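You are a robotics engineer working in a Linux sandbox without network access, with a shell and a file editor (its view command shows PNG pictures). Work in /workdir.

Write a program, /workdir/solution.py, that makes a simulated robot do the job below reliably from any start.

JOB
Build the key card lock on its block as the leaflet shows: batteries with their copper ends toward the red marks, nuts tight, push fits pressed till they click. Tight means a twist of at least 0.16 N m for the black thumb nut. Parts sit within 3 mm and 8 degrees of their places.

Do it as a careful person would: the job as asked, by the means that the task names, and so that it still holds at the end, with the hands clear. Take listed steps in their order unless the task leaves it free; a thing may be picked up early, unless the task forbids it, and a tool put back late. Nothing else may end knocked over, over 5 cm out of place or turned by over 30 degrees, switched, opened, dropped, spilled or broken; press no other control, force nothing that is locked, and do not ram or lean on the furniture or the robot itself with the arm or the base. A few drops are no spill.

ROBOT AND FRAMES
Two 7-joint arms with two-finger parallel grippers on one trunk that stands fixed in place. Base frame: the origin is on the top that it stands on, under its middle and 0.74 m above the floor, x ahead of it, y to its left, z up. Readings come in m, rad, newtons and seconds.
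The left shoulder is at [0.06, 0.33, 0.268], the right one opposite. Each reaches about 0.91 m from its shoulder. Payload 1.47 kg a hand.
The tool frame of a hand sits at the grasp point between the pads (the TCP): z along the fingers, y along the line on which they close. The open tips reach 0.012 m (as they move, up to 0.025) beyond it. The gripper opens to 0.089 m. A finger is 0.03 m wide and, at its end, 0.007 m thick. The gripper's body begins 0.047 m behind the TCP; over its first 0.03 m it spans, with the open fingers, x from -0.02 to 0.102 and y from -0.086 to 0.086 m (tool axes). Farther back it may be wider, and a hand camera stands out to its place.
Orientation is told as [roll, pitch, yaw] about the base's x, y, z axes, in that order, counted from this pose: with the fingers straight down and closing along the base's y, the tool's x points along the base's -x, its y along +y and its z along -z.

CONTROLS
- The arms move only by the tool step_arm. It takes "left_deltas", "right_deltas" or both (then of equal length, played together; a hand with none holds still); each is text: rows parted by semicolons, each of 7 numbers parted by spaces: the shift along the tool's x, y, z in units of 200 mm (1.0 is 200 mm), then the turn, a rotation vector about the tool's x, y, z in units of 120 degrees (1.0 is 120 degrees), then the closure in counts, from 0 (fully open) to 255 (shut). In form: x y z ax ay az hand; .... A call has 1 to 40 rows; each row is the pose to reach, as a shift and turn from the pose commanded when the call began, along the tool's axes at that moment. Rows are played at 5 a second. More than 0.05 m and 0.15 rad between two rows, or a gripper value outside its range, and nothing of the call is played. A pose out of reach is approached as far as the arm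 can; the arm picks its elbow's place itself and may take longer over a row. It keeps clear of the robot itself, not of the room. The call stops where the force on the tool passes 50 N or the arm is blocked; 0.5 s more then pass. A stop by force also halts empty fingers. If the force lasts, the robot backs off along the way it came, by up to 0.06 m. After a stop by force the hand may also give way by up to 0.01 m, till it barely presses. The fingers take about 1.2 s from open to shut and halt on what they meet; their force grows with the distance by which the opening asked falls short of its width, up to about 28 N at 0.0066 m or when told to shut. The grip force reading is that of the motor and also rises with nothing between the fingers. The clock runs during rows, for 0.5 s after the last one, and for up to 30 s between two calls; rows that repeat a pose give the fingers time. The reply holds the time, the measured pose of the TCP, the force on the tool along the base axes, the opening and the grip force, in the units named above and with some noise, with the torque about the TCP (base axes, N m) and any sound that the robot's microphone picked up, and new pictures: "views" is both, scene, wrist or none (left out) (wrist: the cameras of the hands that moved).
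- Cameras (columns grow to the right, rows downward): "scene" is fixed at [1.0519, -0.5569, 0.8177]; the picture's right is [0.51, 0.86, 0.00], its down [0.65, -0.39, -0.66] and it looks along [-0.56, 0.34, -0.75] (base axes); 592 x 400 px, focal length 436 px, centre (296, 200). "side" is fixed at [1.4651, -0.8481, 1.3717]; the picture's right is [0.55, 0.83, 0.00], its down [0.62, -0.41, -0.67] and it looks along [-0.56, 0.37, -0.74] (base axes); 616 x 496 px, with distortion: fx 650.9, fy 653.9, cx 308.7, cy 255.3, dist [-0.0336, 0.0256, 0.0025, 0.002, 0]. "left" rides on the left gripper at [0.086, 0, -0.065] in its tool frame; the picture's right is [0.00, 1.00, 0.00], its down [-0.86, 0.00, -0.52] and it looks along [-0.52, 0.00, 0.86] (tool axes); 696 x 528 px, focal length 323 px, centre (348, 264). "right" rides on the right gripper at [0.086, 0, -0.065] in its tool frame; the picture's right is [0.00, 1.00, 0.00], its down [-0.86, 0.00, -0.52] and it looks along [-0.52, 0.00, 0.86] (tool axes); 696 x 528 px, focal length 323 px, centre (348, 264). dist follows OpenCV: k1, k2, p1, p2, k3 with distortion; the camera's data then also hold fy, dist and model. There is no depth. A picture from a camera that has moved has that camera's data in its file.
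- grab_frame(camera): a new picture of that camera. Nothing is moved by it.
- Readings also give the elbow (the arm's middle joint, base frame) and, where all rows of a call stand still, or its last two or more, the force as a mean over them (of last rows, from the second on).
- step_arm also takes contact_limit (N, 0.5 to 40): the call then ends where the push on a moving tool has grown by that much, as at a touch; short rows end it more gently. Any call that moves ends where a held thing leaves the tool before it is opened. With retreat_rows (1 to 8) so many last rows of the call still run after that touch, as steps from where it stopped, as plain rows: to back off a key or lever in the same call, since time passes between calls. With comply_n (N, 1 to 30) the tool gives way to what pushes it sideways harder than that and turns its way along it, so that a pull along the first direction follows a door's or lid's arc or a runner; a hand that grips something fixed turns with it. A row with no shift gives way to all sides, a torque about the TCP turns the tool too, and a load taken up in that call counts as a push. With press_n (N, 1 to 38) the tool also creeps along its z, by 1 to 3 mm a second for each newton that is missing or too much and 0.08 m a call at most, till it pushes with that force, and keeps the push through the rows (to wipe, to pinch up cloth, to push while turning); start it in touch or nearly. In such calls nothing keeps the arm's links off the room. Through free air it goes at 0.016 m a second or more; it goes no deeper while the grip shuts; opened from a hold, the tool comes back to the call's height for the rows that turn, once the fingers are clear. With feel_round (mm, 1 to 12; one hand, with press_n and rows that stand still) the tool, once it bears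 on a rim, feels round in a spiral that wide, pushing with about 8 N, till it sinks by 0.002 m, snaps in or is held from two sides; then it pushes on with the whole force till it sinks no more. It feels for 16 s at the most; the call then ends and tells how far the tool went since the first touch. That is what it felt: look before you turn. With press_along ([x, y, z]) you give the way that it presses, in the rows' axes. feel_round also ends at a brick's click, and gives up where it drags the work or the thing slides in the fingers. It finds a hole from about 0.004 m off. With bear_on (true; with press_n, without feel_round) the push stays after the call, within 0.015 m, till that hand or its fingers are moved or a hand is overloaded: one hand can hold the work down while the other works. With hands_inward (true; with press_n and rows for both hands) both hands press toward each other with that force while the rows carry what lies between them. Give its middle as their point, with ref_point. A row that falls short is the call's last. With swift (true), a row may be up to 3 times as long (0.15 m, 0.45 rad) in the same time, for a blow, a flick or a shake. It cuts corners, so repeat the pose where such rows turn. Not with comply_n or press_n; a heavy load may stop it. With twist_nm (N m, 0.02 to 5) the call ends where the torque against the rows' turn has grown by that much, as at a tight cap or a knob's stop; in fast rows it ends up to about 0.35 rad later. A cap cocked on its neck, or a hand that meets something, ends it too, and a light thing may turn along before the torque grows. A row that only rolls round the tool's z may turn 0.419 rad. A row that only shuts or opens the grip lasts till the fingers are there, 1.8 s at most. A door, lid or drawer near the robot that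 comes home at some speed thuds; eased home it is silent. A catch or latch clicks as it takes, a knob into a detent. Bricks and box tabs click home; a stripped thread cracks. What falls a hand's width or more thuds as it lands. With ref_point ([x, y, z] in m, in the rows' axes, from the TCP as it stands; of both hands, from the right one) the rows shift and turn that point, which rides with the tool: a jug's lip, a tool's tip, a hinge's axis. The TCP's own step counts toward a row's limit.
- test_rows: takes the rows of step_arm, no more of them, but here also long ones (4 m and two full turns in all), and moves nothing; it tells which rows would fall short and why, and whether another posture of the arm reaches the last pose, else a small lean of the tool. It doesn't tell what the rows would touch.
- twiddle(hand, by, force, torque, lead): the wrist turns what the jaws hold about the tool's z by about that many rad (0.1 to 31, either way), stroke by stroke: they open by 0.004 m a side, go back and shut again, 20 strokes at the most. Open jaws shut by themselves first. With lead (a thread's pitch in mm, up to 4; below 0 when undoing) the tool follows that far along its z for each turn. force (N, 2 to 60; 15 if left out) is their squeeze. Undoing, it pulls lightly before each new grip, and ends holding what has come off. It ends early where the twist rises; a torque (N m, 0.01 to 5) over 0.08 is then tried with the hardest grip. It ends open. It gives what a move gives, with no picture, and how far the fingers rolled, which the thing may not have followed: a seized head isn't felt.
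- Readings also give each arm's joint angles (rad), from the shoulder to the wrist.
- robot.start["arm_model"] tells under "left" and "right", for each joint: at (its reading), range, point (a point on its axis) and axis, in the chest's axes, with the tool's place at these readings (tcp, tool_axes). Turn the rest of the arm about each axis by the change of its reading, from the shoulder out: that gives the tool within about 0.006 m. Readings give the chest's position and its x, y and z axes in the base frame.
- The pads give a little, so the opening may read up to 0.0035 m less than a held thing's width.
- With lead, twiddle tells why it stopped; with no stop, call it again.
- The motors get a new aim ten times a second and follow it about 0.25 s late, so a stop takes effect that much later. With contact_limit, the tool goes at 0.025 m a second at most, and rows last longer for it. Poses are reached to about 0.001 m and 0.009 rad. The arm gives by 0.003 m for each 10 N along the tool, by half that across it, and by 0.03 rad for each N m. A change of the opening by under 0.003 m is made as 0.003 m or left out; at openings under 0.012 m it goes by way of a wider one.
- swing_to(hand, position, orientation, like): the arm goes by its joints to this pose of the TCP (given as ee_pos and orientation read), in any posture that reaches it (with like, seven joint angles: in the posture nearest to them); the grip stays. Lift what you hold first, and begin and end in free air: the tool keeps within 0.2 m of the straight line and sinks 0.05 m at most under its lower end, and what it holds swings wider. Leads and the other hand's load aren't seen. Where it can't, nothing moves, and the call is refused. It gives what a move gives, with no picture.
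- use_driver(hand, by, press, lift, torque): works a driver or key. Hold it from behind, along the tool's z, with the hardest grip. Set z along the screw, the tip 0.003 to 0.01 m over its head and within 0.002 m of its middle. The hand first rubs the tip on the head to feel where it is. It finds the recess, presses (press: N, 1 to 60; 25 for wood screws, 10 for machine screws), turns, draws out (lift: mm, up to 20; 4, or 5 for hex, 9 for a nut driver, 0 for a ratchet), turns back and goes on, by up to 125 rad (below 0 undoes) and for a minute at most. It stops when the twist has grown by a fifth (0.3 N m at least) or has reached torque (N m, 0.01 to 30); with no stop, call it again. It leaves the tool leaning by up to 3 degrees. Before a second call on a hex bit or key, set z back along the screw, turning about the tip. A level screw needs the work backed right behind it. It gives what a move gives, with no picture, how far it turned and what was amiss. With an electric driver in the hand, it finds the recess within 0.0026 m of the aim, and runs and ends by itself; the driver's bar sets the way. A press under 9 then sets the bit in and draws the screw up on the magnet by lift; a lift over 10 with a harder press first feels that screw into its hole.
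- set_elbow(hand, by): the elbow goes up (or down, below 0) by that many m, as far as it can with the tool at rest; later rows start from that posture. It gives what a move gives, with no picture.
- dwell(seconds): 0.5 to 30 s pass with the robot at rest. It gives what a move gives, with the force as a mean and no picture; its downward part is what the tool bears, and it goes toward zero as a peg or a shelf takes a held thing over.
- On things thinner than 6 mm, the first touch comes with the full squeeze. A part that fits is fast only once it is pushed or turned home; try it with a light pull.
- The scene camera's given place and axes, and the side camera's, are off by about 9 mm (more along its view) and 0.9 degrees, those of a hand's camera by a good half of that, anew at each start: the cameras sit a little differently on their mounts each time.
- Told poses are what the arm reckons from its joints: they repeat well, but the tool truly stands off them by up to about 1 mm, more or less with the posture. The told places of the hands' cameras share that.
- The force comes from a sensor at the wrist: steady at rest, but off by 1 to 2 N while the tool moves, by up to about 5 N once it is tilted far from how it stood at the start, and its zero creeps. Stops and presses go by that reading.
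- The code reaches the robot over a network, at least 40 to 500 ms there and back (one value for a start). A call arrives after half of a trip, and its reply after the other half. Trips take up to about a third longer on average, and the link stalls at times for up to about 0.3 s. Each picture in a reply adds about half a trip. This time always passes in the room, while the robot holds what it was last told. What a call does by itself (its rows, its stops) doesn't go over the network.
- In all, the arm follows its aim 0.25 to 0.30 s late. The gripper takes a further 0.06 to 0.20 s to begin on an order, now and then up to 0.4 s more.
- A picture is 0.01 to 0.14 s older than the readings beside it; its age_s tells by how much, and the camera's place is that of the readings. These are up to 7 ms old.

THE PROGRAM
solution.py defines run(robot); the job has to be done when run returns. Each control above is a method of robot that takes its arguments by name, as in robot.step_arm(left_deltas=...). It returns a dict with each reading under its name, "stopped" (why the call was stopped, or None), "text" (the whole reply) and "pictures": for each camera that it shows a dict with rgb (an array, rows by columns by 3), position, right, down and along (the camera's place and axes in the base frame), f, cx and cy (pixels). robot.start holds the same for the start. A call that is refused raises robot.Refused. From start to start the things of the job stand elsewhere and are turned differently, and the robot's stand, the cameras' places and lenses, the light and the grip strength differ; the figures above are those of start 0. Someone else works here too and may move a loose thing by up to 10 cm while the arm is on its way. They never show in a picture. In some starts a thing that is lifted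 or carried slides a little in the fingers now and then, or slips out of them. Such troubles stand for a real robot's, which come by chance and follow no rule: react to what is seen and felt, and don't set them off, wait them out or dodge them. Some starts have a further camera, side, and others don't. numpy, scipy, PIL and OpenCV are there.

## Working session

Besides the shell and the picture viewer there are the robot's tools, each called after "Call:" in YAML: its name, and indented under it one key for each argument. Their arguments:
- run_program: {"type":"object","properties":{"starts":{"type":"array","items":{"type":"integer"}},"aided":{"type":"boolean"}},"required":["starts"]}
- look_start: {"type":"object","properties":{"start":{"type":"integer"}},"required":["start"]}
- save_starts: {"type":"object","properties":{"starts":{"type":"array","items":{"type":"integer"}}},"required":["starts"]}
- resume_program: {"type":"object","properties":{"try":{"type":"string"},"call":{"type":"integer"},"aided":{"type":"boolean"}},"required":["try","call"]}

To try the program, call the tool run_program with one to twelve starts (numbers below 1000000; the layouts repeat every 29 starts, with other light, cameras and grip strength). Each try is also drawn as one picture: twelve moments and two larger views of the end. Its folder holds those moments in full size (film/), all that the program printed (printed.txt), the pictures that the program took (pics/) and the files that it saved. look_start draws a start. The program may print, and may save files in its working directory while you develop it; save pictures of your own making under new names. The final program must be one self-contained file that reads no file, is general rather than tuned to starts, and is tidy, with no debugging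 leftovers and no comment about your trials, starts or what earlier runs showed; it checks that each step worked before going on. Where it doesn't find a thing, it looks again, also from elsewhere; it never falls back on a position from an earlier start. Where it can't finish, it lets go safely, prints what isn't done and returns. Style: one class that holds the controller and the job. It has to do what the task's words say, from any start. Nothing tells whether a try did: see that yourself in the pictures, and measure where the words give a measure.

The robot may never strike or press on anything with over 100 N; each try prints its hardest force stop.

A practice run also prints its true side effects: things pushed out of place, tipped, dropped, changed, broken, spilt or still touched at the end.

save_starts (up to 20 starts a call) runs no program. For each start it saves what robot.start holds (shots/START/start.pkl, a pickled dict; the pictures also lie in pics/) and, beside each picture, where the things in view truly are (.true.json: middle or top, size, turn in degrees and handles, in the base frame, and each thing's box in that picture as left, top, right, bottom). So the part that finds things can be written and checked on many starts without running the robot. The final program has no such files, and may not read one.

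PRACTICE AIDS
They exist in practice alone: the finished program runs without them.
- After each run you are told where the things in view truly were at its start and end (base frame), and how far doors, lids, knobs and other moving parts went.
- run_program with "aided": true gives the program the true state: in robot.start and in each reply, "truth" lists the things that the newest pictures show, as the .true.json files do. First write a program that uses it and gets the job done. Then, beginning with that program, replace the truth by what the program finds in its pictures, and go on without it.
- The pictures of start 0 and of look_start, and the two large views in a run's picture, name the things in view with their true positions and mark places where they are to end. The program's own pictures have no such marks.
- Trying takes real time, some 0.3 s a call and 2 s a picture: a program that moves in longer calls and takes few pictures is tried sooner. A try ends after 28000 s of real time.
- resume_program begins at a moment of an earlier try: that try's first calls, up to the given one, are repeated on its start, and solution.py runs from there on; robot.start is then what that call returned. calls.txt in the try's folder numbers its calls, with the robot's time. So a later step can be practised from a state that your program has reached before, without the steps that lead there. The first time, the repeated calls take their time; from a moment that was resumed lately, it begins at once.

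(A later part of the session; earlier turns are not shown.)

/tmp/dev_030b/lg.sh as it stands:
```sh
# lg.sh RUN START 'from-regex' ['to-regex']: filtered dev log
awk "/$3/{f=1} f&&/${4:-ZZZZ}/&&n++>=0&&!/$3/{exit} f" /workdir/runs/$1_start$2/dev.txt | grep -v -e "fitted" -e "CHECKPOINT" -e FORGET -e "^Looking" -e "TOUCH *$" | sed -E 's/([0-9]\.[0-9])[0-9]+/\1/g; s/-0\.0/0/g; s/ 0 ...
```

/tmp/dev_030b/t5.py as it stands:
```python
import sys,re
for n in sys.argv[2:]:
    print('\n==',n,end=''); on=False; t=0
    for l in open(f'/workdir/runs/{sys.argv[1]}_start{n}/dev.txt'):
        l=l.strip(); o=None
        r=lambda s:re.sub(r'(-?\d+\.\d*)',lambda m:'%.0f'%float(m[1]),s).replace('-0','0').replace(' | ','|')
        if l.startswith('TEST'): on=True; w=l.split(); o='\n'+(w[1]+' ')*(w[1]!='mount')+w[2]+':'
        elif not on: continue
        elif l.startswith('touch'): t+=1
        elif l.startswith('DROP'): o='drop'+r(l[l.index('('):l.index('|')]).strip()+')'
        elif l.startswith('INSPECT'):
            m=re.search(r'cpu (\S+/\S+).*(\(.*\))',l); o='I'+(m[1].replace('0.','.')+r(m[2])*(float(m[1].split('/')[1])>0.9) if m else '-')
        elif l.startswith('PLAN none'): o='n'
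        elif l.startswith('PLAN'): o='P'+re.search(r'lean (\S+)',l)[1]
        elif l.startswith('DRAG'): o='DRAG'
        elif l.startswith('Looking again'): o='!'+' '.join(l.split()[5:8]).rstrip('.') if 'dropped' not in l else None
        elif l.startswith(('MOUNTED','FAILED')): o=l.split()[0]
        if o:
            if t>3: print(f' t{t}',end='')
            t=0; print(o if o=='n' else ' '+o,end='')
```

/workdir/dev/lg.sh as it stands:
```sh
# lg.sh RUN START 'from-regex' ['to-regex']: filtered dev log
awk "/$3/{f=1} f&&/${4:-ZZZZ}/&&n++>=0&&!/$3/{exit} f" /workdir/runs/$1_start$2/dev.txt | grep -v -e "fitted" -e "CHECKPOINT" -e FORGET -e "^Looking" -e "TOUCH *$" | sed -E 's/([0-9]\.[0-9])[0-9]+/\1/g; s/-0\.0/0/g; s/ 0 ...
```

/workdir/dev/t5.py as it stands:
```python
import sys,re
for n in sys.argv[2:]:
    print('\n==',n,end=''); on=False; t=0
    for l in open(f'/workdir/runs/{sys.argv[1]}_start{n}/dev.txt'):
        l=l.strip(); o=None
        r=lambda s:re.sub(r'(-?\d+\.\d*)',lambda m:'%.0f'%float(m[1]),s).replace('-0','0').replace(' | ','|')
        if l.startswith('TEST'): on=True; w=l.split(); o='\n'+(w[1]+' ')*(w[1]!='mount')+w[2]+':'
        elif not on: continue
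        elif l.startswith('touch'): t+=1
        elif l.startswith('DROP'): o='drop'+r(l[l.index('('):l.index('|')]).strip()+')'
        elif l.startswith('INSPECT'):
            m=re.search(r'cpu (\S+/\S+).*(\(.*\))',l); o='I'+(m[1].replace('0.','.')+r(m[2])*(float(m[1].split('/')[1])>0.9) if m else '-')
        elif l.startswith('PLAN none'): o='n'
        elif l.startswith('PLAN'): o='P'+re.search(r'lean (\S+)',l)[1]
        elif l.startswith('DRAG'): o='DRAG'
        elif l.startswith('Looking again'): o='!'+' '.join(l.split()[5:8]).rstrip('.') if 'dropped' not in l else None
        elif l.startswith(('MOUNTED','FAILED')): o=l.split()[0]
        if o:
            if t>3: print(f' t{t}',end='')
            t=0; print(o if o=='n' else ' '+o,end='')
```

Call:
run_program:
  starts: [174,176,177,151,152,169,171,175,178,179]
  aided: true

```text
start 174: the program ran to its end; ended at 1435 s after 690 calls; force stops 0; side effects: none; picture: runs/031_start174/film.png
truly, at the start (base frame, m): lock test block middle [0.581, -0.098, 0.051], turned 8.0 degrees; brass follower middle [0.822, -0.091, 0.015], turned -12.0 degrees; square spindle middle [0.84, -0.176, 0.033], turned 8.0 degrees; lock cover middle [0.598, -0.213, 0.025], turned 8.0 degrees; battery holder middle [0.321, -0.292, 0.016], turned 12.0 degrees; lock battery middle [0.258, -0.173, 0.015], turned 8.0 degrees; lock battery middle [0.342, -0.161, 0.015], turned -172.0 degrees; lock battery middle [0.266, -0.228, 0.015], turned -172.0 degrees; lock battery middle [0.35, -0.215, 0.015], turned 8.0 degrees; card reader module middle [0.472, -0.316, 0.019], turned 8.0 degrees; clutch motor middle [0.55, -0.304, 0.017], turned 78.0 degrees; black thumb nut middle [0.634, -0.292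, 0.015], turned 8.0 degrees; black thumb nut middle [0.696, -0.283, 0.015], turned 8.0 degrees; lever handle middle [0.909, -0.135, 0.029], turned 8.0 degrees; privacy turn middle [0.763, -0.273, 0.02], turned 38.0 degrees; door lock leaflet middle [0.492, 0.119, 0.133], turned 5.0 degrees
truly, at the end (base frame, m): lock test block middle [0.581, -0.098, 0.051], turned 8.0 degrees; brass follower middle [0.822, -0.091, 0.015], turned -12.0 degrees; square spindle middle [0.84, -0.176, 0.033], turned 8.0 degrees; lock cover middle [0.597, -0.234, 0.025], turned 8.0 degrees; battery holder middle [0.505, -0.109, 0.059], turned 8.0 degrees; lock battery middle [0.258, -0.173, 0.015], turned 8.0 degrees; lock battery middle [0.342, -0.161, 0.015], turned -172.0 degrees; lock battery middle [0.266, -0.228, 0.015], turned -172.0 degrees; lock battery middle [0.35, -0.215, 0.015], turned 8.0 degrees; card reader module middle [0.49, -0.188, 0.017], turned 8.0 degrees; clutch motor middle [0.55, -0.304, 0.017], turned 78.0 degrees; black thumb nut middle [0.634, -0.292, 0.015], turned 8.0 degrees; black thumb nut middle [0.696, -0.283, 0.015], turned 8.0 degrees; lever handle middle [0.91, -0.135, 0.029], turned 8.0 degrees; privacy turn middle [0.763, -0.273, 0.02], turned 38.0 degrees; door lock kit board middle [0.592, -0.172, 0.016], turned 8.0 degrees

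start 176: the program ran to its end; ended at 1429 s after 832 calls; force stops 1, the hardest at 50 N; side effects: none; picture: runs/031_start176/film.png
truly, at the start (base frame, m): lock test block middle [0.574, -0.222, 0.051], turned -4.0 degrees; brass follower middle [0.811, -0.268, 0.015], turned -24.0 degrees; square spindle middle [0.81, -0.355, 0.033], turned -4.0 degrees; lock cover middle [0.565, -0.339, 0.025], turned -4.0 degrees; battery holder middle [0.278, -0.355, 0.016], turned 0.0 degrees; lock battery middle [0.243, -0.225, 0.015], turned -4.0 degrees; lock battery middle [0.328, -0.232, 0.015], turned 176.0 degrees; lock battery middle [0.239, -0.28, 0.015], turned 176.0 degrees; lock battery middle [0.324, -0.287, 0.015], turned -4.0 degrees; card reader module middle [0.421, -0.411, 0.019], turned -4.0 degrees; clutch motor middle [0.499, -0.417, 0.017], turned 66.0 degrees; black thumb nut middle [0.584, -0.423, 0.015], turned -4.0 degrees; black thumb nut middle [0.646, -0.428, 0.015], turned -4.0 degrees; lever handle middle [0.887, -0.329, 0.029], turned -4.0 degrees; privacy turn middle [0.714, -0.433, 0.02], turned 26.0 degrees; door lock kit board middle [0.568, -0.297, 0.016], turned -4.0 degrees
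truly, at the end (base frame, m): lock test block middle [0.574, -0.222, 0.051], turned -4.0 degrees; brass follower middle [0.668, -0.229, 0.058], turned -7.0 degrees; square spindle middle [0.674, -0.23, 0.076], turned -8.0 degrees; lock cover middle [0.575, -0.223, 0.065], turned -4.0 degrees; battery holder middle [0.498, -0.216, 0.059], turned -4.0 degrees; lock battery middle [0.243, -0.225, 0.015], turned -4.0 degrees; lock battery middle [0.328, -0.232, 0.015], turned 176.0 degrees; lock battery middle [0.239, -0.28, 0.015], turned 176.0 degrees; lock battery middle [0.324, -0.287, 0.015], turned -4.0 degrees; card reader module middle [0.585, -0.223, 0.061], turned -5.0 degrees; clutch motor middle [0.631, -0.226, 0.06], turned -4.0 degrees; black thumb nut middle [0.598, -0.325, 0.015], turned -4.0 degrees; black thumb nut middle [0.613, -0.225, 0.089], turned -14.0 degrees; lever handle middle [0.5, -0.345, 0.019], turned -91.0 degrees; privacy turn middle [0.712, -0.233, 0.094], turned -5.0 degrees; door lock kit board middle [0.569, -0.297, 0.016], turned -4.0 degrees

start 177: the program ran to its end; ended at 1155 s after 631 calls; force stops 0; side effects: none; picture: runs/031_start177/film.png
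truly, at the start (base frame, m): lock test block middle [0.555, -0.109, 0.051], turned 10.0 degrees; brass follower middle [0.796, -0.097, 0.015], turned -10.0 degrees; square spindle middle [0.816, -0.182, 0.033], turned 10.0 degrees; lock cover middle [0.574, -0.224, 0.025], turned 10.0 degrees; battery holder middle [0.3, -0.309, 0.016], turned 14.0 degrees; lock battery middle [0.234, -0.191, 0.015], turned 10.0 degrees; lock battery middle [0.318, -0.177, 0.015], turned -170.0 degrees; lock battery middle [0.243, -0.245, 0.015], turned -170.0 degrees; lock battery middle [0.327, -0.231, 0.015], turned 10.0 degrees; card reader module middle [0.451, -0.329, 0.019], turned 10.0 degrees; clutch motor middle [0.529, -0.316, 0.017], turned 80.0 degrees; black thumb nut middle [0.613, -0.302, 0.015], turned 10.0 degrees; black thumb nut middle [0.674, -0.291, 0.015], turned 10.0 degrees; lever handle middle [0.884, -0.139, 0.029], turned 10.0 degrees; privacy turn middle [0.741, -0.28, 0.02], turned 40.0 degrees; door lock leaflet middle [0.501, 0.142, 0.133], turned 0.0 degrees
truly, at the end (base frame, m): lock test block middle [0.555, -0.109, 0.051], turned 10.0 degrees; brass follower middle [0.796, -0.097, 0.015], turned -10.0 degrees; square spindle middle [0.816, -0.182, 0.033], turned 10.0 degrees; lock cover middle [0.593, -0.221, 0.025], turned 10.0 degrees; battery holder middle [0.479, -0.121, 0.059], turned 9.0 degrees; lock battery middle [0.509, -0.126, 0.062], turned 9.0 degrees; lock battery middle [0.506, -0.108, 0.062], turned 10.0 degrees; lock battery middle [0.45, -0.117, 0.062], turned 10.0 degrees; lock battery middle [0.453, -0.135, 0.062], turned 10.0 degrees; card reader module middle [0.566, -0.107, 0.061], turned 10.0 degrees; clutch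 motor middle [0.529, -0.316, 0.017], turned 80.0 degrees; black thumb nut middle [0.613, -0.302, 0.015], turned 10.0 degrees; black thumb nut middle [0.674, -0.291, 0.015], turned 10.0 degrees; lever handle middle [0.885, -0.139, 0.029], turned 10.0 degrees; privacy turn middle [0.741, -0.28, 0.02], turned 40.0 degrees; door lock kit board middle [0.567, -0.183, 0.016], turned 10.0 degrees

start 151: the program ran to its end; ended at 1154 s after 550 calls; force stops 0; side effects: none; picture: runs/031_start151/film.png
truly, at the start (base frame, m): lock test block middle [0.535, -0.253, 0.051], turned -6.0 degrees; brass follower middle [0.77, -0.308, 0.015], turned -26.0 degrees; square spindle middle [0.766, -0.395, 0.033], turned -6.0 degrees; lock cover middle [0.522, -0.37, 0.025], turned -6.0 degrees; battery holder middle [0.235, -0.375, 0.016], turned -2.0 degrees; lock battery middle [0.204, -0.244, 0.015], turned -6.0 degrees; lock battery middle [0.288, -0.254, 0.015], turned 174.0 degrees; lock battery middle [0.198, -0.299, 0.015], turned 174.0 degrees; lock battery middle [0.282, -0.309, 0.015], turned -6.0 degrees; card reader module middle [0.375, -0.437, 0.019], turned -6.0 degrees; clutch motor middle [0.453, -0.445, 0.017], turned 64.0 degrees; black thumb nut middle [0.538, -0.455, 0.015], turned -6.0 degrees; black thumb nut middle [0.599, -0.462, 0.015], turned -6.0 degrees; lever handle middle [0.844, -0.373, 0.029], turned -6.0 degrees; privacy turn middle [0.667, -0.47, 0.02], turned 24.0 degrees; door lock leaflet middle [0.612, 0.014, 0.133], turned 9.0 degrees
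truly, at the end (base frame, m): lock test block middle [0.535, -0.253, 0.051], turned -6.0 degrees; brass follower middle [0.628, -0.264, 0.058], turned -6.0 degrees; square spindle middle [0.634, -0.266, 0.077], turned -6.0 degrees; lock cover middle [0.535, -0.254, 0.065], turned -7.0 degrees; battery holder middle [0.459, -0.245, 0.059], turned -6.0 degrees; lock battery middle [0.432, -0.233, 0.062], turned -7.0 degrees; lock battery middle [0.43, -0.251, 0.062], turned -6.0 degrees; lock battery middle [0.488, -0.239, 0.062], turned -6.0 degrees; lock battery middle [0.486, -0.257, 0.062], turned -7.0 degrees; card reader module middle [0.546, -0.254, 0.061], turned -6.0 degrees; clutch motor middle [0.592, -0.26, 0.06], turned -6.0 degrees; black thumb nut middle [0.387, -0.237, 0.089], turned -6.0 degrees; black thumb nut middle [0.574, -0.258, 0.089], turned -1.0 degrees; lever handle middle [0.628, -0.316, 0.1], turned -6.0 degrees; privacy turn middle [0.672, -0.269, 0.094], turned -6.0 degrees

start 152: the program ran to its end; ended at 1037 s after 433 calls; force stops 0; side effects: none; picture: runs/031_start152/film.png
truly, at the start (base frame, m): lock test block middle [0.548, -0.289, 0.051], turned -13.0 degrees; brass follower middle [0.776, -0.369, 0.015], turned -33.0 degrees; square spindle middle [0.762, -0.455, 0.033], turned -13.0 degrees; lock cover middle [0.523, -0.403, 0.025], turned -13.0 degrees; battery holder middle [0.236, -0.378, 0.016], turned -9.0 degrees; lock battery middle [0.22, -0.244, 0.015], turned -13.0 degrees; lock battery middle [0.303, -0.263, 0.015], turned 167.0 degrees; lock battery middle [0.208, -0.298, 0.015], turned 167.0 degrees; lock battery middle [0.291, -0.316, 0.015], turned -13.0 degrees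; card reader module middle [0.369, -0.454, 0.019], turned -13.0 degrees; clutch motor middle [0.446, -0.471, 0.017], turned 57.0 degrees; black thumb nut middle [0.529, -0.489, 0.015], turned -13.0 degrees; black thumb nut middle [0.589, -0.503, 0.015], turned -13.0 degrees; lever handle middle [0.842, -0.441, 0.029], turned -13.0 degrees; privacy turn middle [0.656, -0.518, 0.02], turned 17.0 degrees; door lock leaflet middle [0.439, -0.018, 0.133], turned -3.0 degrees
truly, at the end (base frame, m): lock test block middle [0.548, -0.289, 0.051], turned -13.0 degrees; brass follower middle [0.64, -0.309, 0.058], turned -12.0 degrees; square spindle middle [0.645, -0.312, 0.077], turned -12.0 degrees; lock cover middle [0.548, -0.289, 0.065], turned -13.0 degrees; battery holder middle [0.473, -0.272, 0.059], turned -13.0 degrees; lock battery middle [0.448, -0.257, 0.062], turned -12.0 degrees; lock battery middle [0.444, -0.275, 0.062], turned -13.0 degrees; lock battery middle [0.503, -0.27, 0.062], turned -12.0 degrees; lock battery middle [0.499, -0.287, 0.062], turned -13.0 degrees; card reader module middle [0.559, -0.291, 0.061], turned -12.0 degrees; clutch motor middle [0.604, -0.302, 0.06], turned -13.0 degrees; black thumb nut middle [0.403, -0.256, 0.089], turned -31.0 degrees; black thumb nut middle [0.587, -0.298, 0.089], turned -24.0 degrees; lever handle middle [0.634, -0.363, 0.1], turned -12.0 degrees; privacy turn middle [0.683, -0.319, 0.094], turned -13.0 degrees

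start 169: the program ran to its end; ended at 1200 s after 557 calls; force stops 0; side effects: none; picture: runs/031_start169/film.png
truly, at the start (base frame, m): lock test block middle [0.576, -0.198, 0.051], turned 1.0 degrees; brass follower middle [0.817, -0.222, 0.015], turned -19.0 degrees; square spindle middle [0.823, -0.309, 0.033], turned 1.0 degrees; lock cover middle [0.578, -0.315, 0.025], turned 1.0 degrees; battery holder middle [0.294, -0.357, 0.016], turned 5.0 degrees; lock battery middle [0.247, -0.231, 0.015], turned 1.0 degrees; lock battery middle [0.332, -0.23, 0.015], turned -179.0 degrees; lock battery middle [0.248, -0.286, 0.015], turned -179.0 degrees; lock battery middle [0.333, -0.285, 0.015], turned 1.0 degrees; card reader module middle [0.441, -0.4, 0.019], turned 1.0 degrees; clutch motor middle [0.52, -0.399, 0.017], turned 71.0 degrees; black thumb nut middle [0.605, -0.398, 0.015], turned 1.0 degrees; black thumb nut middle [0.666, -0.397, 0.015], turned 1.0 degrees; lever handle middle [0.898, -0.277, 0.029], turned 1.0 degrees; privacy turn middle [0.734, -0.396, 0.02], turned 31.0 degrees; door lock leaflet middle [0.646, 0.063, 0.133], turned -15.0 degrees
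truly, at the end (base frame, m): lock test block middle [0.576, -0.198, 0.051], turned 1.0 degrees; brass follower middle [0.67, -0.197, 0.058], turned 2.0 degrees; square spindle middle [0.676, -0.198, 0.077], turned 2.0 degrees; lock cover middle [0.577, -0.198, 0.065], turned 1.0 degrees; battery holder middle [0.5, -0.199, 0.059], turned 1.0 degrees; lock battery middle [0.471, -0.191, 0.062], turned 1.0 degrees; lock battery middle [0.471, -0.209, 0.062], turned 1.0 degrees; lock battery middle [0.528, -0.19, 0.062], turned 1.0 degrees; lock battery middle [0.528, -0.208, 0.062], turned 1.0 degrees; card reader module middle [0.587, -0.198, 0.061], turned 1.0 degrees; clutch motor middle [0.633, -0.197, 0.06], turned 1.0 degrees; black thumb nut middle [0.428, -0.201, 0.089], turned -14.0 degrees; black thumb nut middle [0.615, -0.198, 0.089], turned -19.0 degrees; lever handle middle [0.677, -0.249, 0.1], turned 2.0 degrees; privacy turn middle [0.714, -0.196, 0.094], turned 1.0 degrees

start 171: the program ran to its end; ended at 1058 s after 422 calls; force stops 0; side effects: none; picture: runs/031_start171/film.png
truly, at the start (base frame, m): lock test block middle [0.614, -0.24, 0.051], turned -7.0 degrees; brass follower middle [0.849, -0.295, 0.015], turned -27.0 degrees; square spindle middle [0.844, -0.382, 0.033], turned -7.0 degrees; lock cover middle [0.601, -0.356, 0.025], turned -7.0 degrees; battery holder middle [0.313, -0.361, 0.016], turned -3.0 degrees; lock battery middle [0.283, -0.23, 0.015], turned -7.0 degrees; lock battery middle [0.367, -0.24, 0.015], turned 173.0 degrees; lock battery middle [0.277, -0.285, 0.015], turned 173.0 degrees; lock battery middle [0.361, -0.295, 0.015], turned -7.0 degrees; card reader module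 middle [0.453, -0.423, 0.019], turned -7.0 degrees; clutch motor middle [0.532, -0.432, 0.017], turned 63.0 degrees; black thumb nut middle [0.616, -0.441, 0.015], turned -7.0 degrees; black thumb nut middle [0.678, -0.448, 0.015], turned -7.0 degrees; lever handle middle [0.922, -0.359, 0.029], turned -7.0 degrees; privacy turn middle [0.745, -0.456, 0.02], turned 23.0 degrees; door lock leaflet middle [0.666, 0.009, 0.133], turned -8.0 degrees
truly, at the end (base frame, m): lock test block middle [0.614, -0.24, 0.051], turned -7.0 degrees; brass follower middle [0.707, -0.25, 0.058], turned -7.0 degrees; square spindle middle [0.712, -0.252, 0.077], turned -7.0 degrees; lock cover middle [0.615, -0.24, 0.065], turned -7.0 degrees; battery holder middle [0.538, -0.231, 0.059], turned -7.0 degrees; lock battery middle [0.511, -0.219, 0.062], turned -6.0 degrees; lock battery middle [0.509, -0.237, 0.062], turned -6.0 degrees; lock battery middle [0.567, -0.225, 0.062], turned -7.0 degrees; lock battery middle [0.565, -0.243, 0.062], turned -7.0 degrees; card reader module middle [0.625, -0.241, 0.061], turned -6.0 degrees; clutch motor middle [0.671, -0.246, 0.06], turned -7.0 degrees; black thumb nut middle [0.466, -0.223, 0.089], turned -9.0 degrees; black thumb nut middle [0.653, -0.244, 0.089], turned -4.0 degrees; lever handle middle [0.707, -0.303, 0.1], turned -7.0 degrees; privacy turn middle [0.751, -0.255, 0.094], turned -7.0 degrees

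start 175: the program ran to its end; ended at 1079 s after 441 calls; force stops 0; side effects: none; picture: runs/031_start175/film.png
truly, at the start (base frame, m): lock test block middle [0.526, -0.096, 0.051], turned 9.0 degrees; brass follower middle [0.767, -0.085, 0.015], turned -11.0 degrees; square spindle middle [0.786, -0.17, 0.033], turned 9.0 degrees; lock cover middle [0.545, -0.211, 0.025], turned 9.0 degrees; battery holder middle [0.27, -0.295, 0.016], turned 13.0 degrees; lock battery middle [0.205, -0.178, 0.015], turned 9.0 degrees; lock battery middle [0.288, -0.164, 0.015], turned -171.0 degrees; lock battery middle [0.213, -0.232, 0.015], turned -171.0 degrees; lock battery middle [0.297, -0.218, 0.015], turned 9.0 degrees; card reader module middle [0.421, -0.316, 0.019], turned 9.0 degrees; clutch motor middle [0.499, -0.303, 0.017], turned 79.0 degrees; black thumb nut middle [0.583, -0.289, 0.015], turned 9.0 degrees; black thumb nut middle [0.644, -0.279, 0.015], turned 9.0 degrees; lever handle middle [0.855, -0.127, 0.029], turned 9.0 degrees; privacy turn middle [0.711, -0.268, 0.02], turned 39.0 degrees; door lock leaflet middle [0.503, 0.139, 0.133], turned 6.0 degrees
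truly, at the end (base frame, m): lock test block middle [0.526, -0.096, 0.051], turned 9.0 degrees; brass follower middle [0.618, -0.08, 0.058], turned 8.0 degrees; square spindle middle [0.624, -0.081, 0.077], turned 8.0 degrees; lock cover middle [0.526, -0.096, 0.065], turned 10.0 degrees; battery holder middle [0.45, -0.109, 0.059], turned 9.0 degrees; lock battery middle [0.421, -0.104, 0.062], turned 9.0 degrees; lock battery middle [0.424, -0.122, 0.062], turned 10.0 degrees; lock battery middle [0.477, -0.095, 0.062], turned 9.0 degrees; lock battery middle [0.48, -0.113, 0.062], turned 9.0 degrees; card reader module middle [0.537, -0.094, 0.061], turned 10.0 degrees; clutch motor middle [0.582, -0.087, 0.06], turned 9.0 degrees; black thumb nut middle [0.379, -0.121, 0.089], turned 1.0 degrees; black thumb nut middle [0.565, -0.09, 0.089], turned 1.0 degrees; lever handle middle [0.631, -0.132, 0.1], turned 8.0 degrees; privacy turn middle [0.662, -0.074, 0.094], turned 9.0 degrees

start 178: the program ran to its end; ended at 1513 s after 601 calls; force stops 0; side effects: none; picture: runs/031_start178/film.png
truly, at the start (base frame, m): lock test block middle [0.559, -0.105, 0.051], turned 7.0 degrees; brass follower middle [0.8, -0.106, 0.015], turned -13.0 degrees; square spindle middle [0.815, -0.191, 0.033], turned 7.0 degrees; lock cover middle [0.572, -0.221, 0.025], turned 7.0 degrees; battery holder middle [0.294, -0.292, 0.016], turned 11.0 degrees; lock battery middle [0.234, -0.171, 0.015], turned 7.0 degrees; lock battery middle [0.319, -0.161, 0.015], turned -173.0 degrees; lock battery middle [0.24, -0.226, 0.015], turned -173.0 degrees; lock battery middle [0.325, -0.216, 0.015], turned 7.0 degrees; card reader module middle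 [0.444, -0.32, 0.019], turned 7.0 degrees; clutch motor middle [0.522, -0.311, 0.017], turned 77.0 degrees; black thumb nut middle [0.607, -0.301, 0.015], turned 7.0 degrees; black thumb nut middle [0.668, -0.294, 0.015], turned 7.0 degrees; lever handle middle [0.886, -0.152, 0.029], turned 7.0 degrees; privacy turn middle [0.736, -0.286, 0.02], turned 37.0 degrees; door lock leaflet middle [0.584, 0.161, 0.133], turned 0.0 degrees
truly, at the end (base frame, m): lock test block middle [0.559, -0.106, 0.051], turned 7.0 degrees; brass follower middle [0.652, -0.094, 0.058], turned 7.0 degrees; square spindle middle [0.658, -0.095, 0.077], turned 7.0 degrees; lock cover middle [0.559, -0.106, 0.065], turned 7.0 degrees; battery holder middle [0.483, -0.115, 0.059], turned 7.0 degrees; lock battery middle [0.454, -0.109, 0.062], turned 7.0 degrees; lock battery middle [0.512, -0.12, 0.062], turned 8.0 degrees; lock battery middle [0.51, -0.102, 0.062], turned 6.0 degrees; lock battery middle [0.456, -0.127, 0.062], turned 6.0 degrees; card reader module middle [0.57, -0.104, 0.061], turned 7.0 degrees; clutch motor middle [0.616, -0.099, 0.06], turned 6.0 degrees; black thumb nut middle [0.411, -0.123, 0.089], turned 4.0 degrees; black thumb nut middle [0.598, -0.101, 0.089], turned -27.0 degrees; lever handle middle [0.664, -0.145, 0.101], turned 7.0 degrees; privacy turn middle [0.696, -0.09, 0.094], turned 7.0 degrees

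start 179: the program ran to its end; ended at 1206 s after 534 calls; force stops 0; side effects: none; picture: runs/031_start179/film.png
truly, at the start (base frame, m): lock test block middle [0.536, -0.228, 0.051], turned -5.0 degrees; brass follower middle [0.773, -0.275, 0.015], turned -25.0 degrees; square spindle middle [0.771, -0.362, 0.033], turned -5.0 degrees; lock cover middle [0.527, -0.344, 0.025], turned -5.0 degrees; battery holder middle [0.24, -0.359, 0.016], turned -1.0 degrees; lock battery middle [0.205, -0.229, 0.015], turned -5.0 degrees; lock battery middle [0.29, -0.236, 0.015], turned 175.0 degrees; lock battery middle [0.201, -0.284, 0.015], turned 175.0 degrees; lock battery middle [0.286, -0.291, 0.015], turned -5.0 degrees; card reader module middle [0.382, -0.416, 0.019], turned -5.0 degrees; clutch motor middle [0.461, -0.422, 0.017], turned 65.0 degrees; black thumb nut middle [0.545, -0.429, 0.015], turned -5.0 degrees; black thumb nut middle [0.607, -0.434, 0.015], turned -5.0 degrees; lever handle middle [0.849, -0.337, 0.029], turned -5.0 degrees; privacy turn middle [0.675, -0.44, 0.02], turned 25.0 degrees; door lock leaflet middle [0.591, 0.016, 0.133], turned -9.0 degrees
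truly, at the end (base frame, m): lock test block middle [0.537, -0.228, 0.051], turned -5.0 degrees; brass follower middle [0.63, -0.235, 0.058], turned -4.0 degrees; square spindle middle [0.636, -0.237, 0.077], turned -4.0 degrees; lock cover middle [0.537, -0.228, 0.065], turned -5.0 degrees; battery holder middle [0.46, -0.222, 0.059], turned -5.0 degrees; lock battery middle [0.433, -0.21, 0.062], turned -5.0 degrees; lock battery middle [0.431, -0.228, 0.062], turned -4.0 degrees; lock battery middle [0.489, -0.215, 0.062], turned -5.0 degrees; lock battery middle [0.488, -0.233, 0.062], turned -5.0 degrees; card reader module middle [0.548, -0.229, 0.061], turned -4.0 degrees; clutch motor middle [0.594, -0.233, 0.06], turned -5.0 degrees; black thumb nut middle [0.388, -0.216, 0.089], turned -11.0 degrees; black thumb nut middle [0.576, -0.231, 0.089], turned -6.0 degrees; lever handle middle [0.632, -0.288, 0.1], turned -4.0 degrees; privacy turn middle [0.674, -0.239, 0.094], turned -4.0 degrees
```

```bash
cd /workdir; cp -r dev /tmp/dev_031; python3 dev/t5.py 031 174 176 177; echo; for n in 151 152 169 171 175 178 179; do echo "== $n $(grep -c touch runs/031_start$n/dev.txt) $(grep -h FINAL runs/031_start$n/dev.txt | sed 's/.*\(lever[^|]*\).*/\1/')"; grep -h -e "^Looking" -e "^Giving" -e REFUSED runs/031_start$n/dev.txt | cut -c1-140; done
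```

```text
== 174 
holder: P0/0 drop(-180 -77 60) I.79/1.20(-177 -77 16|-52 -1 1)nnnnn P38/46 P0/0 !has something in I.79/1.25(-177 -77 16|-52 -1 1)nnnnn P39/46 P0/0 DRAG DRAG !had to be I.73/1.36(0 -117 0|0 0 0)nnnnn P39/46 P0/0 !has something in I.79/1.26(-177 -77 16|-52 -1 1)nnnnn P39/46 P0/0 DRAG DRAG DRAG !had to be I.76/1.40(0 -117 0|0 0 0)nnnnn P39/46 P0/0 !had to be I.91/1.58(-222 -169 0|0 0 35) P0/0 MOUNTED 
reader: P0/0 drop(-56 -90 85) I.80/1.14(-101 -64 24|139 -9 -4)nnnnnnnnnn DRAG DRAG !had to be I.46/.91(-102 -76 21|180 0 0) I.48/.94(-103 -76 21|180 0 0) I.27/.37 I.66/1.22(150 40 116|-1 -104 0) I.76/1.38(-3 -127 0|0 0 0)n P59/32 P6/8 !is not where I.25/.44 I.61/1.15(-102 -73 21|180 0 0)nnnn DRAG DRAG !had to be I.82/1.45(-4 -137 0|0 0 0)nnnn DRAG FAILED
== 176 
holder: P8/8 MOUNTED 
reader: P0/0 MOUNTED 
motor: P0/0 MOUNTED 
follower: P23/23 MOUNTED 
spindle: P15/15 drop(233 -106 59) I.81/1.22(228 -107 8|-64 -73 60)nn P9/9 P30/60 !had to be I.84/1.30(-10 -185 9|22 -88 -1)n P53/38 P0/0 !had to be I.85/1.41(-36 -190 0|0 0 49) P0/0 t10 MOUNTED 
cover: P0/0 MOUNTED 
nut: P0/0 drop(32 -100 78) I.89/1.64(32 -101 14|-39 176 0)n P0/0 MOUNTED 
turn: P0/0 drop(145 -80 92) I.83/1.32(144 -80 -1|0 0 12) P45/45 !has something in I.83/1.33(145 -80 0|0 0 11)n P0/0 P0/0 DRAG !had to be I.84/1.38(149 -91 0|0 0 10) P0/0 MOUNTED 
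lever: P30/30 drop(199 -14 98) I.72/1.23(277 -30 12|-13 -88 5)nnn P14/14nnn P14/14nnn P14/14nn P60/30 !had to be I.79/1.31(-14 -120 12|-40 -84 -41)nn P60/30n P30/60 !had to be I.81/1.30(-29 -161 42|-163 -76 0)n P30/60 P39/90 FAILED
== 177 
holder: P8/8 MOUNTED 
battery: P0/0 drop(-200, 108, 14) (-200 109 7) I.90/1.58(-198 181 -8|0 0 177) P0/0 MOUNTED 
battery:n P8/8 !did not arriven P8/7 MOUNTED 
battery:n P15/21 MOUNTED 
battery:n P0/0 P0/15 !had to be I.94/1.69(-232 -167 3|8 86 148) P0/15 drop(-230, 98, 14) (-231 94 11) I.90/1.61(-228 99 -8|0 0 175)n P7/7 P0/15 !had to be I.91/1.65(-231 -166 13|13 171 46) P0/15 !is not where I.78/1.40(-169 -104 0|0 0 -90)nn DRAG DRAG !had to be I.80/1.36(19 -117 0|0 0 0) P0/15 MOUNTED 
reader: P0/0 drop(-64 -100 61) I.74/1.16(-86 -98 30|7 -12 59) P6/8 MOUNTED
== 151 32 lever 0.1 -5.3 -3.7 y0 t4 
Looking again, since the battery is not where it was.
Looking again, since the battery had to be set down for a better grip.
== 152 28 lever 1.4 -5.1 -3.7 y1 t5 
== 169 39 lever 1.1 -5.1 -3.7 y1 t5 
Looking again, since the cover slipped out.
Looking again, since the cover is not where it was.
== 171 24 lever 1.0 -3.5 -3.7 y0 t5 
== 175 30 lever -0.9 -4.3 -3.7 y-1 t5 
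== 178 30 lever 0.5 -3.9 -2.6 y0 t4 
Looking again, since the battery slipped out.
Looking again, since the turn slipped out.
Looking again, since the turn had to be set down for a better grip.
== 179 35 lever 0.9 -3.8 -3.7 y1 t5 
Looking again, since the lever is not where it was.
```

```bash
cd /workdir && grep -n -i -e "50 N" -e "passed" -e "overload" -e "force limit" -e "blocked" runs/031_start176/dev.txt | cut -c1-250; sh dev/lg.sh 031 176 'TEST mount lever' | grep -v -e "PLAN none" -e measure_block -e UNKNOWN | head -50; sh dev/lg.sh 031 177 'TEST mount battery ..-415' 'MOUNTED' | head -20
```

```text
261:    [572 step_arm] stopped in row 18 (right hand): the force on the tool passed its limit at 50 N (the readings are from after the stop); the commanded pose is now the measured one
TEST mount lever [0.5] 1110 s
PLAN lever right cost 1.4 lean 30/30 x-axis [ 0. -1. -0.] tip [ 4.5 -29. 25.2] slack 18 0.4 s at 1110 s
 confirm (0.2 0.5 0 | 0 0 0)
 TRUE lever off by [ 0.1 -0.7 -0.2] yaw 0 tilt 0
 confirm (0.0 0.1 0 | 0 0 0.1)
 taken w 17.8 28.1 q [ 0 1.1 0 0.8 0 0.5 1.7]
DROP lever 0.5 (199.0 -14.3 97.7 | 0.3 0 -1.6)
TROUBLE the lever was dropped at call 653 tool (189.7 -43.2 144.9 | -108.5 112.0 -30.0) q [ 0.1 0.5 0 1.7 -0.2 0.3 1.9]
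INSPECT lever call 697 guess (198.8 -14.4 98.1 | 0.3 0 -1.7) 16 s cpu 0.7/1.2 0.7/1.2 0.5/0.8 (277.1 -29.6 11.8 | -12.7 -88.2 4.8)
 TRUE lever off by [ 0.1 -0.8 -0.5] yaw 5 tilt 90
PLAN lever right cost 0.5 lean 14/14 x-axis [0 -0.9 0] tip [ -8.6 -27.8 30.6] slack 18 0.8 s at 1182 s
PLAN lever right cost 0.6 lean 14/14 x-axis [ 0.6 -0.7 0] tip [ -5.3 -27.5 31.5] slack 18 0.6 s at 1182 s
PLAN lever right cost 0.6 lean 14/14 x-axis [0.7 0.6 0] tip [ -5.3 -27.5 31.5] slack 18 0.5 s at 1182 s
PLAN lever right cost 8.1 lean 60/30 x-axis [ 0.5 0.6 -0.5 ] tip [ 4.1 0. 18.7] slack 18 0.6 s at 1182 s
 confirm (0.0 0 -0.1 | 0 0 0)
 TRUE lever off by [-0. -0.7 -0.5] yaw 5 tilt 90
 confirm (0 0 -0.3 | -0.1 0 0)
 taken w 17.1 28.0 q [ 0 1. 0 1.0 0 0.8 -1.4]
 touch (-108.9 -122.6 -62.9 | -45.4 -78.2 -29.5) F [-1. 0.5 0.2] M [0 -0.1 0] w 17.1
TROUBLE the lever had to be set down for a better grip at call 713 tool (-66.1 -101.9 61.0 | 156.8 59.7 11.5) q [ 0 0.1 0 2.4 -0.4 0.3 -0.2]
INSPECT lever call 753 guess (-14.9 -117.3 11.9 | -47.5 -77.1 -31.9) 19 s cpu 0.7/1.3 0.7/1.3 0.7/1.3 (-14.4 -119.6 11.9 | -39.6 -83.7 -41.2)
 TRUE lever off by [-1. 0.2 0.1] yaw 0 tilt 90
PLAN lever right cost 8.1 lean 60/30 x-axis [ 0.5 0.6 -0.5 ] tip [ 4.1 0. 18.7] slack 18 0.6 s at 1283 s
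PLAN lever right cost 10.0 lean 30/60 x-axis [-0.5 0 0.8] tip [-3.6 0. 19.6] slack 18 0.5 s at 1283 s
 confirm (0 0 -0.4 | 0.2 0 0)
 TRUE lever off by [-1.3 0.8 0.1] yaw -0 tilt 90
 confirm (0.0 0 0.1 | 0 0 0)
 taken w 24.1 28.4 q [-0.3 0.9 0. 1.2 0.5 1.8 -2.6]
 touch (-121.0 -167.1 -31.0 | -161.5 -79.1 0) F [-0.8 0.8 0.9] M [0 -0.1 0] w 24.1
TROUBLE the lever had to be set down for a better grip at call 768 tool (-17.6 -148.3 72.2 | 147.7 68.1 -39.9) q [ 0 0.5 0 1.7 -0.3 1.2 -0.5]
INSPECT lever call 812 guess (-28.8 -161.3 42.3 | -163.5 -75.2 0) 19 s cpu 0.8/1.3 0.8/1.3 0.8/1.3 (-28.9 -161.3 42.3 | -163.3 -75.5 0)
 TRUE lever off by [-0.9 0.9 -0.1] yaw -0 tilt 180
PLAN lever right cost 10.0 lean 30/60 x-axis [-0.5 0 0.8] tip [-3.6 0. 19.6] slack 18 0.5 s at 1378 s
PLAN lever right cost 7.8 lean 39/90 x-axis [-0.6 0.7 -0. ] tip [ -0.4 -23.0 33. ] slack 18 1.5 s at 1378 s
 confirm (0.8 -0.1 0 | 0 0 -0.3)
 TRUE lever off by [-1.2 0.4 -0.1] yaw -1 tilt 180
 confirm (1.7 -0.2 0 | 0 0 -0.7)
 taken w 24.1 28.2 q [-0.1 0.1 0 2.4 1.0 0.5 1.2 ]
 touch (-131.7 -182.6 -61.9 | 123.3 5.0 -123.8) F [-0.9 0.9 1. ] M [0 0 0] w 24.1
TROUBLE the lever had to be set down for a better grip at call 827 tool (-38.2 -175.2 53.9 | 2.6 -120.1 3.3) q [0 1.2 0 0.7 0 2.2 3.0]
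FAILED lever TimeoutError()
END 1429.3
TEST mount battery [(-415, -60, 12)] 300 s
PLAN none battery
PLAN battery right cost 0.8 lean 8/8 x-axis [ 0.9 -0. -0.1] tip [-4.3 -0. 4.5] slack 18 0.6 s at 300 s
 confirm (0.5 1.0 0 | 0 0 0.1)
 TRUE battery off by [-0. -0.1 -0.1] yaw 0 tilt 15
 confirm (-0.5 0 0 | 0 0 -0.1)
 taken w 13.6 27.6 q [ 0.6 -0.4 0 3.0 0.1 0.7 0.3]
 REFUSED swing_to it found no way there; nothing moved {'hand': 'right', 'position': [0.1, -0.2, 0], 'orientation': [0, -0.1, -2.9], 'like': [0.6, -1.2, 0, 3.2, 0, 1.2, 0
 REFUSED swing_to it found no way there; nothing moved {'hand': 'right', 'position': [0.1, -0.2, 0], 'orientation': [0, -0.1, -2.9], 'like': [0.6, -1.2, 0, 3.2, 0, 1.2, 0
TROUBLE the arm did not arrive at call 167 tool (-402.3 -54.8 94.6 | 179.5 0.4 -11.4) q [ 0.5 -1.1 0.1 3.1 0.2 1.2 0.3]
 HELD mount battery off by [-0. -0.6 -0.1] yaw 0 tilt 15
 touch (-280.7 -18.6 -47.1 | -0.1 -0.3 -0.1) F [-0.3 0.2 0.5] M [0 0 0] w 13.6
 179 measure_block block moved (-0.7 -0.1 0 | 0 0 0) share 0.8 at (553.9 -108.6 7.9 | 0 0 9.6)
PLAN none battery
PLAN battery right cost 1.4 lean 8/7 x-axis [-0.9 0. 0.1] tip [-4.3 0. 4.5] slack 18 0.7 s at 369 s
 confirm (0.2 -0.2 0 | 0 0 -0.3)
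 TRUE battery off by [ 0.8 0.1 -0.1] yaw -1 tilt 15
 confirm (0 0.4 0 | 0 0 0)
 taken w 13.6 28.5 q [ 0.6 -0.4 0 3. 0 0.7 -2.7]
 HELD line_up battery off by [-0.6 -0.2 -0.1] yaw -1 tilt 13
```

```bash
cd /workdir && sed -n 245,266p runs/031_start176/dev.txt | cut -c1-220; grep -A14 "^#### 572 " runs/031_start176/log.txt | grep -v left_ | cut -c1-400; for k in 568 569 570 571; do grep -A14 "^#### $k " runs/031_start176/log.txt | grep -e "^####" -e right_ee -e right_ori -e right_gripper_w | cut -c1-150; done
```

```text
    TRUE turn off by [1.1 0.4 0.7] yaw 3 tilt 0
    [527 step_arm] stopped in row 2 (right hand): TOUCH
    FORGET turn
TROUBLE the turn has something in the way of the fingers at call 527 tool (134.11 -80.89 50.58 | -163.48 -11.01 -67.69) q [ 0.09  0.65 -0.14  2.12 -0.27 -0.42  0.25]
    UNKNOWN turn [144.9  -79.16  11.48] yaw 10 tilt 0 size [0.026, 0.025, 0.023]
Looking again, since the turn has something in the way of the fingers.
    535 measure_block block moved (-0.02 0.05 0.46 | 0.01 -0.00 0.00) share 0.93 at (574.59 -222.90 8.46 | 0.01 -0.00 -4.40)
INSPECT turn call 567 guess (143.86 -79.57 -0.47 | -0.01 0.00 7.58) 8 s cpu 0.83/1.33 0.83/1.33 0.83/1.33 (144.61 -79.63 -0.47 | -0.00 0.00 10.94)
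    TRUE turn off by [0.3 0.4 0.7] yaw -1 tilt 0
CHECKPOINT 567_turn call 567
PLAN none turn
PLAN turn right cost 4.39 lean 0/0 x-axis [-0.08  1.   -0.  ] tip [0.  0.  2.5] slack 18 6.7 s at 987 s
PLAN turn right cost 0.09 lean 0/0 x-axis [ 1. -0. -0.] tip [-0.   0.  10.5] slack 18 0.1 s at 987 s
DRAG turn (144.61 -79.63 -0.47 | -0.00 0.00 10.94)
    [571 step_arm] stopped in row 9 (right hand): TOUCH
    touch tip [145.61 -83.15  26.62] F [-0.7  1.1 -0.1] M [-0.16 -0.05  0.02] w 0.0
    [572 step_arm] stopped in row 18 (right hand): the force on the tool passed its limit at 50 N (the readings are from after the stop); the commanded pose is now the measured one
    press 8 tip [150.45 -94.    26.41] F [-1.5  1.6  1.5] M [-0.19 -0.04  0.01] w 0.0
    FORGET turn
TROUBLE the turn had to be slid clear at call 573 tool (147.51 -81.62 68.63 | 121.97 -100.95 31.79) q [ 0.21  0.84 -0.05  1.31 -0.54  1.1   1.91]
    UNKNOWN turn [149.75 -89.88  11.53] yaw 11 tilt 0 size [0.026, 0.025, 0.023]
Looking again, since the turn had to be slid clear.
#### 572 step_arm 4 0.000000 0.000000 0.000000 255; 0.080152 -0.000589 0.045783 0.000000 0.000000 0.000000 255; 0.088167 -0.000648 0.050361 0.000000 0.000000 0.000000 255; 0.096182 -0.000707 0.054939 0.000000 0.000000 0.000000 255; 0.104197 -0.000766 0.059517 0.000000 0.000000 0.000000 255', 'press_n': 8, 'press_along': [-0.496, -0.0061, 0.8683]}
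time_s: 1018.1
right_ee_pos: [0.7161, -0.3162, 0.0564]
right_orientation: [0.002, 0.51, 1.682]
right_force: [-1.5, 1.6, 1.5]
right_moment: [-0.19, -0.04, 0.01]
right_gripper_width: 0.0
#### 568 step_arm {'right_deltas': '0.000000 0.000000 0.000000 0.000000 0.000000 0.000000 255; 0.000000 0.000000 0.000000 0.000000 0.000000 0.000000 2
right_ee_pos: [0.6938, -0.3028, 0.1398]
right_orientation: [0.002, -0.256, -0.518]
#### 569 swing_to {'hand': 'right', 'position': [0.7116913864588978, -0.3048592661958559, 0.09685500854586354], 'orientation': [-1.1102230246251565e-1
right_ee_pos: [0.7119, -0.3047, 0.0968]
right_orientation: [-0.002, 0.526, 1.686]
right_gripper_width: 0.0
#### 570 step_arm {'right_deltas': '-0.050744 0.001305 0.088741 -0.001215 -0.001146 0.000451 255; -0.050744 0.001305 0.088741 -0.001215 -0.001146 0.00
right_ee_pos: [0.7114, -0.3047, 0.0768]
right_orientation: [0.0, 0.525, 1.688]
right_gripper_width: 0.0
#### 571 step_arm 3627 -0.000903 0.076599 -0.000492 -0.000446 0.000851 255; -0.050899 -0.001053 0.089366 -0.000574 -0.000520 0.000993 255; -0.058170 -
right_ee_pos: [0.7122, -0.3048, 0.0565]
right_orientation: [0.007, 0.519, 1.682]
right_gripper_width: 0.0
```

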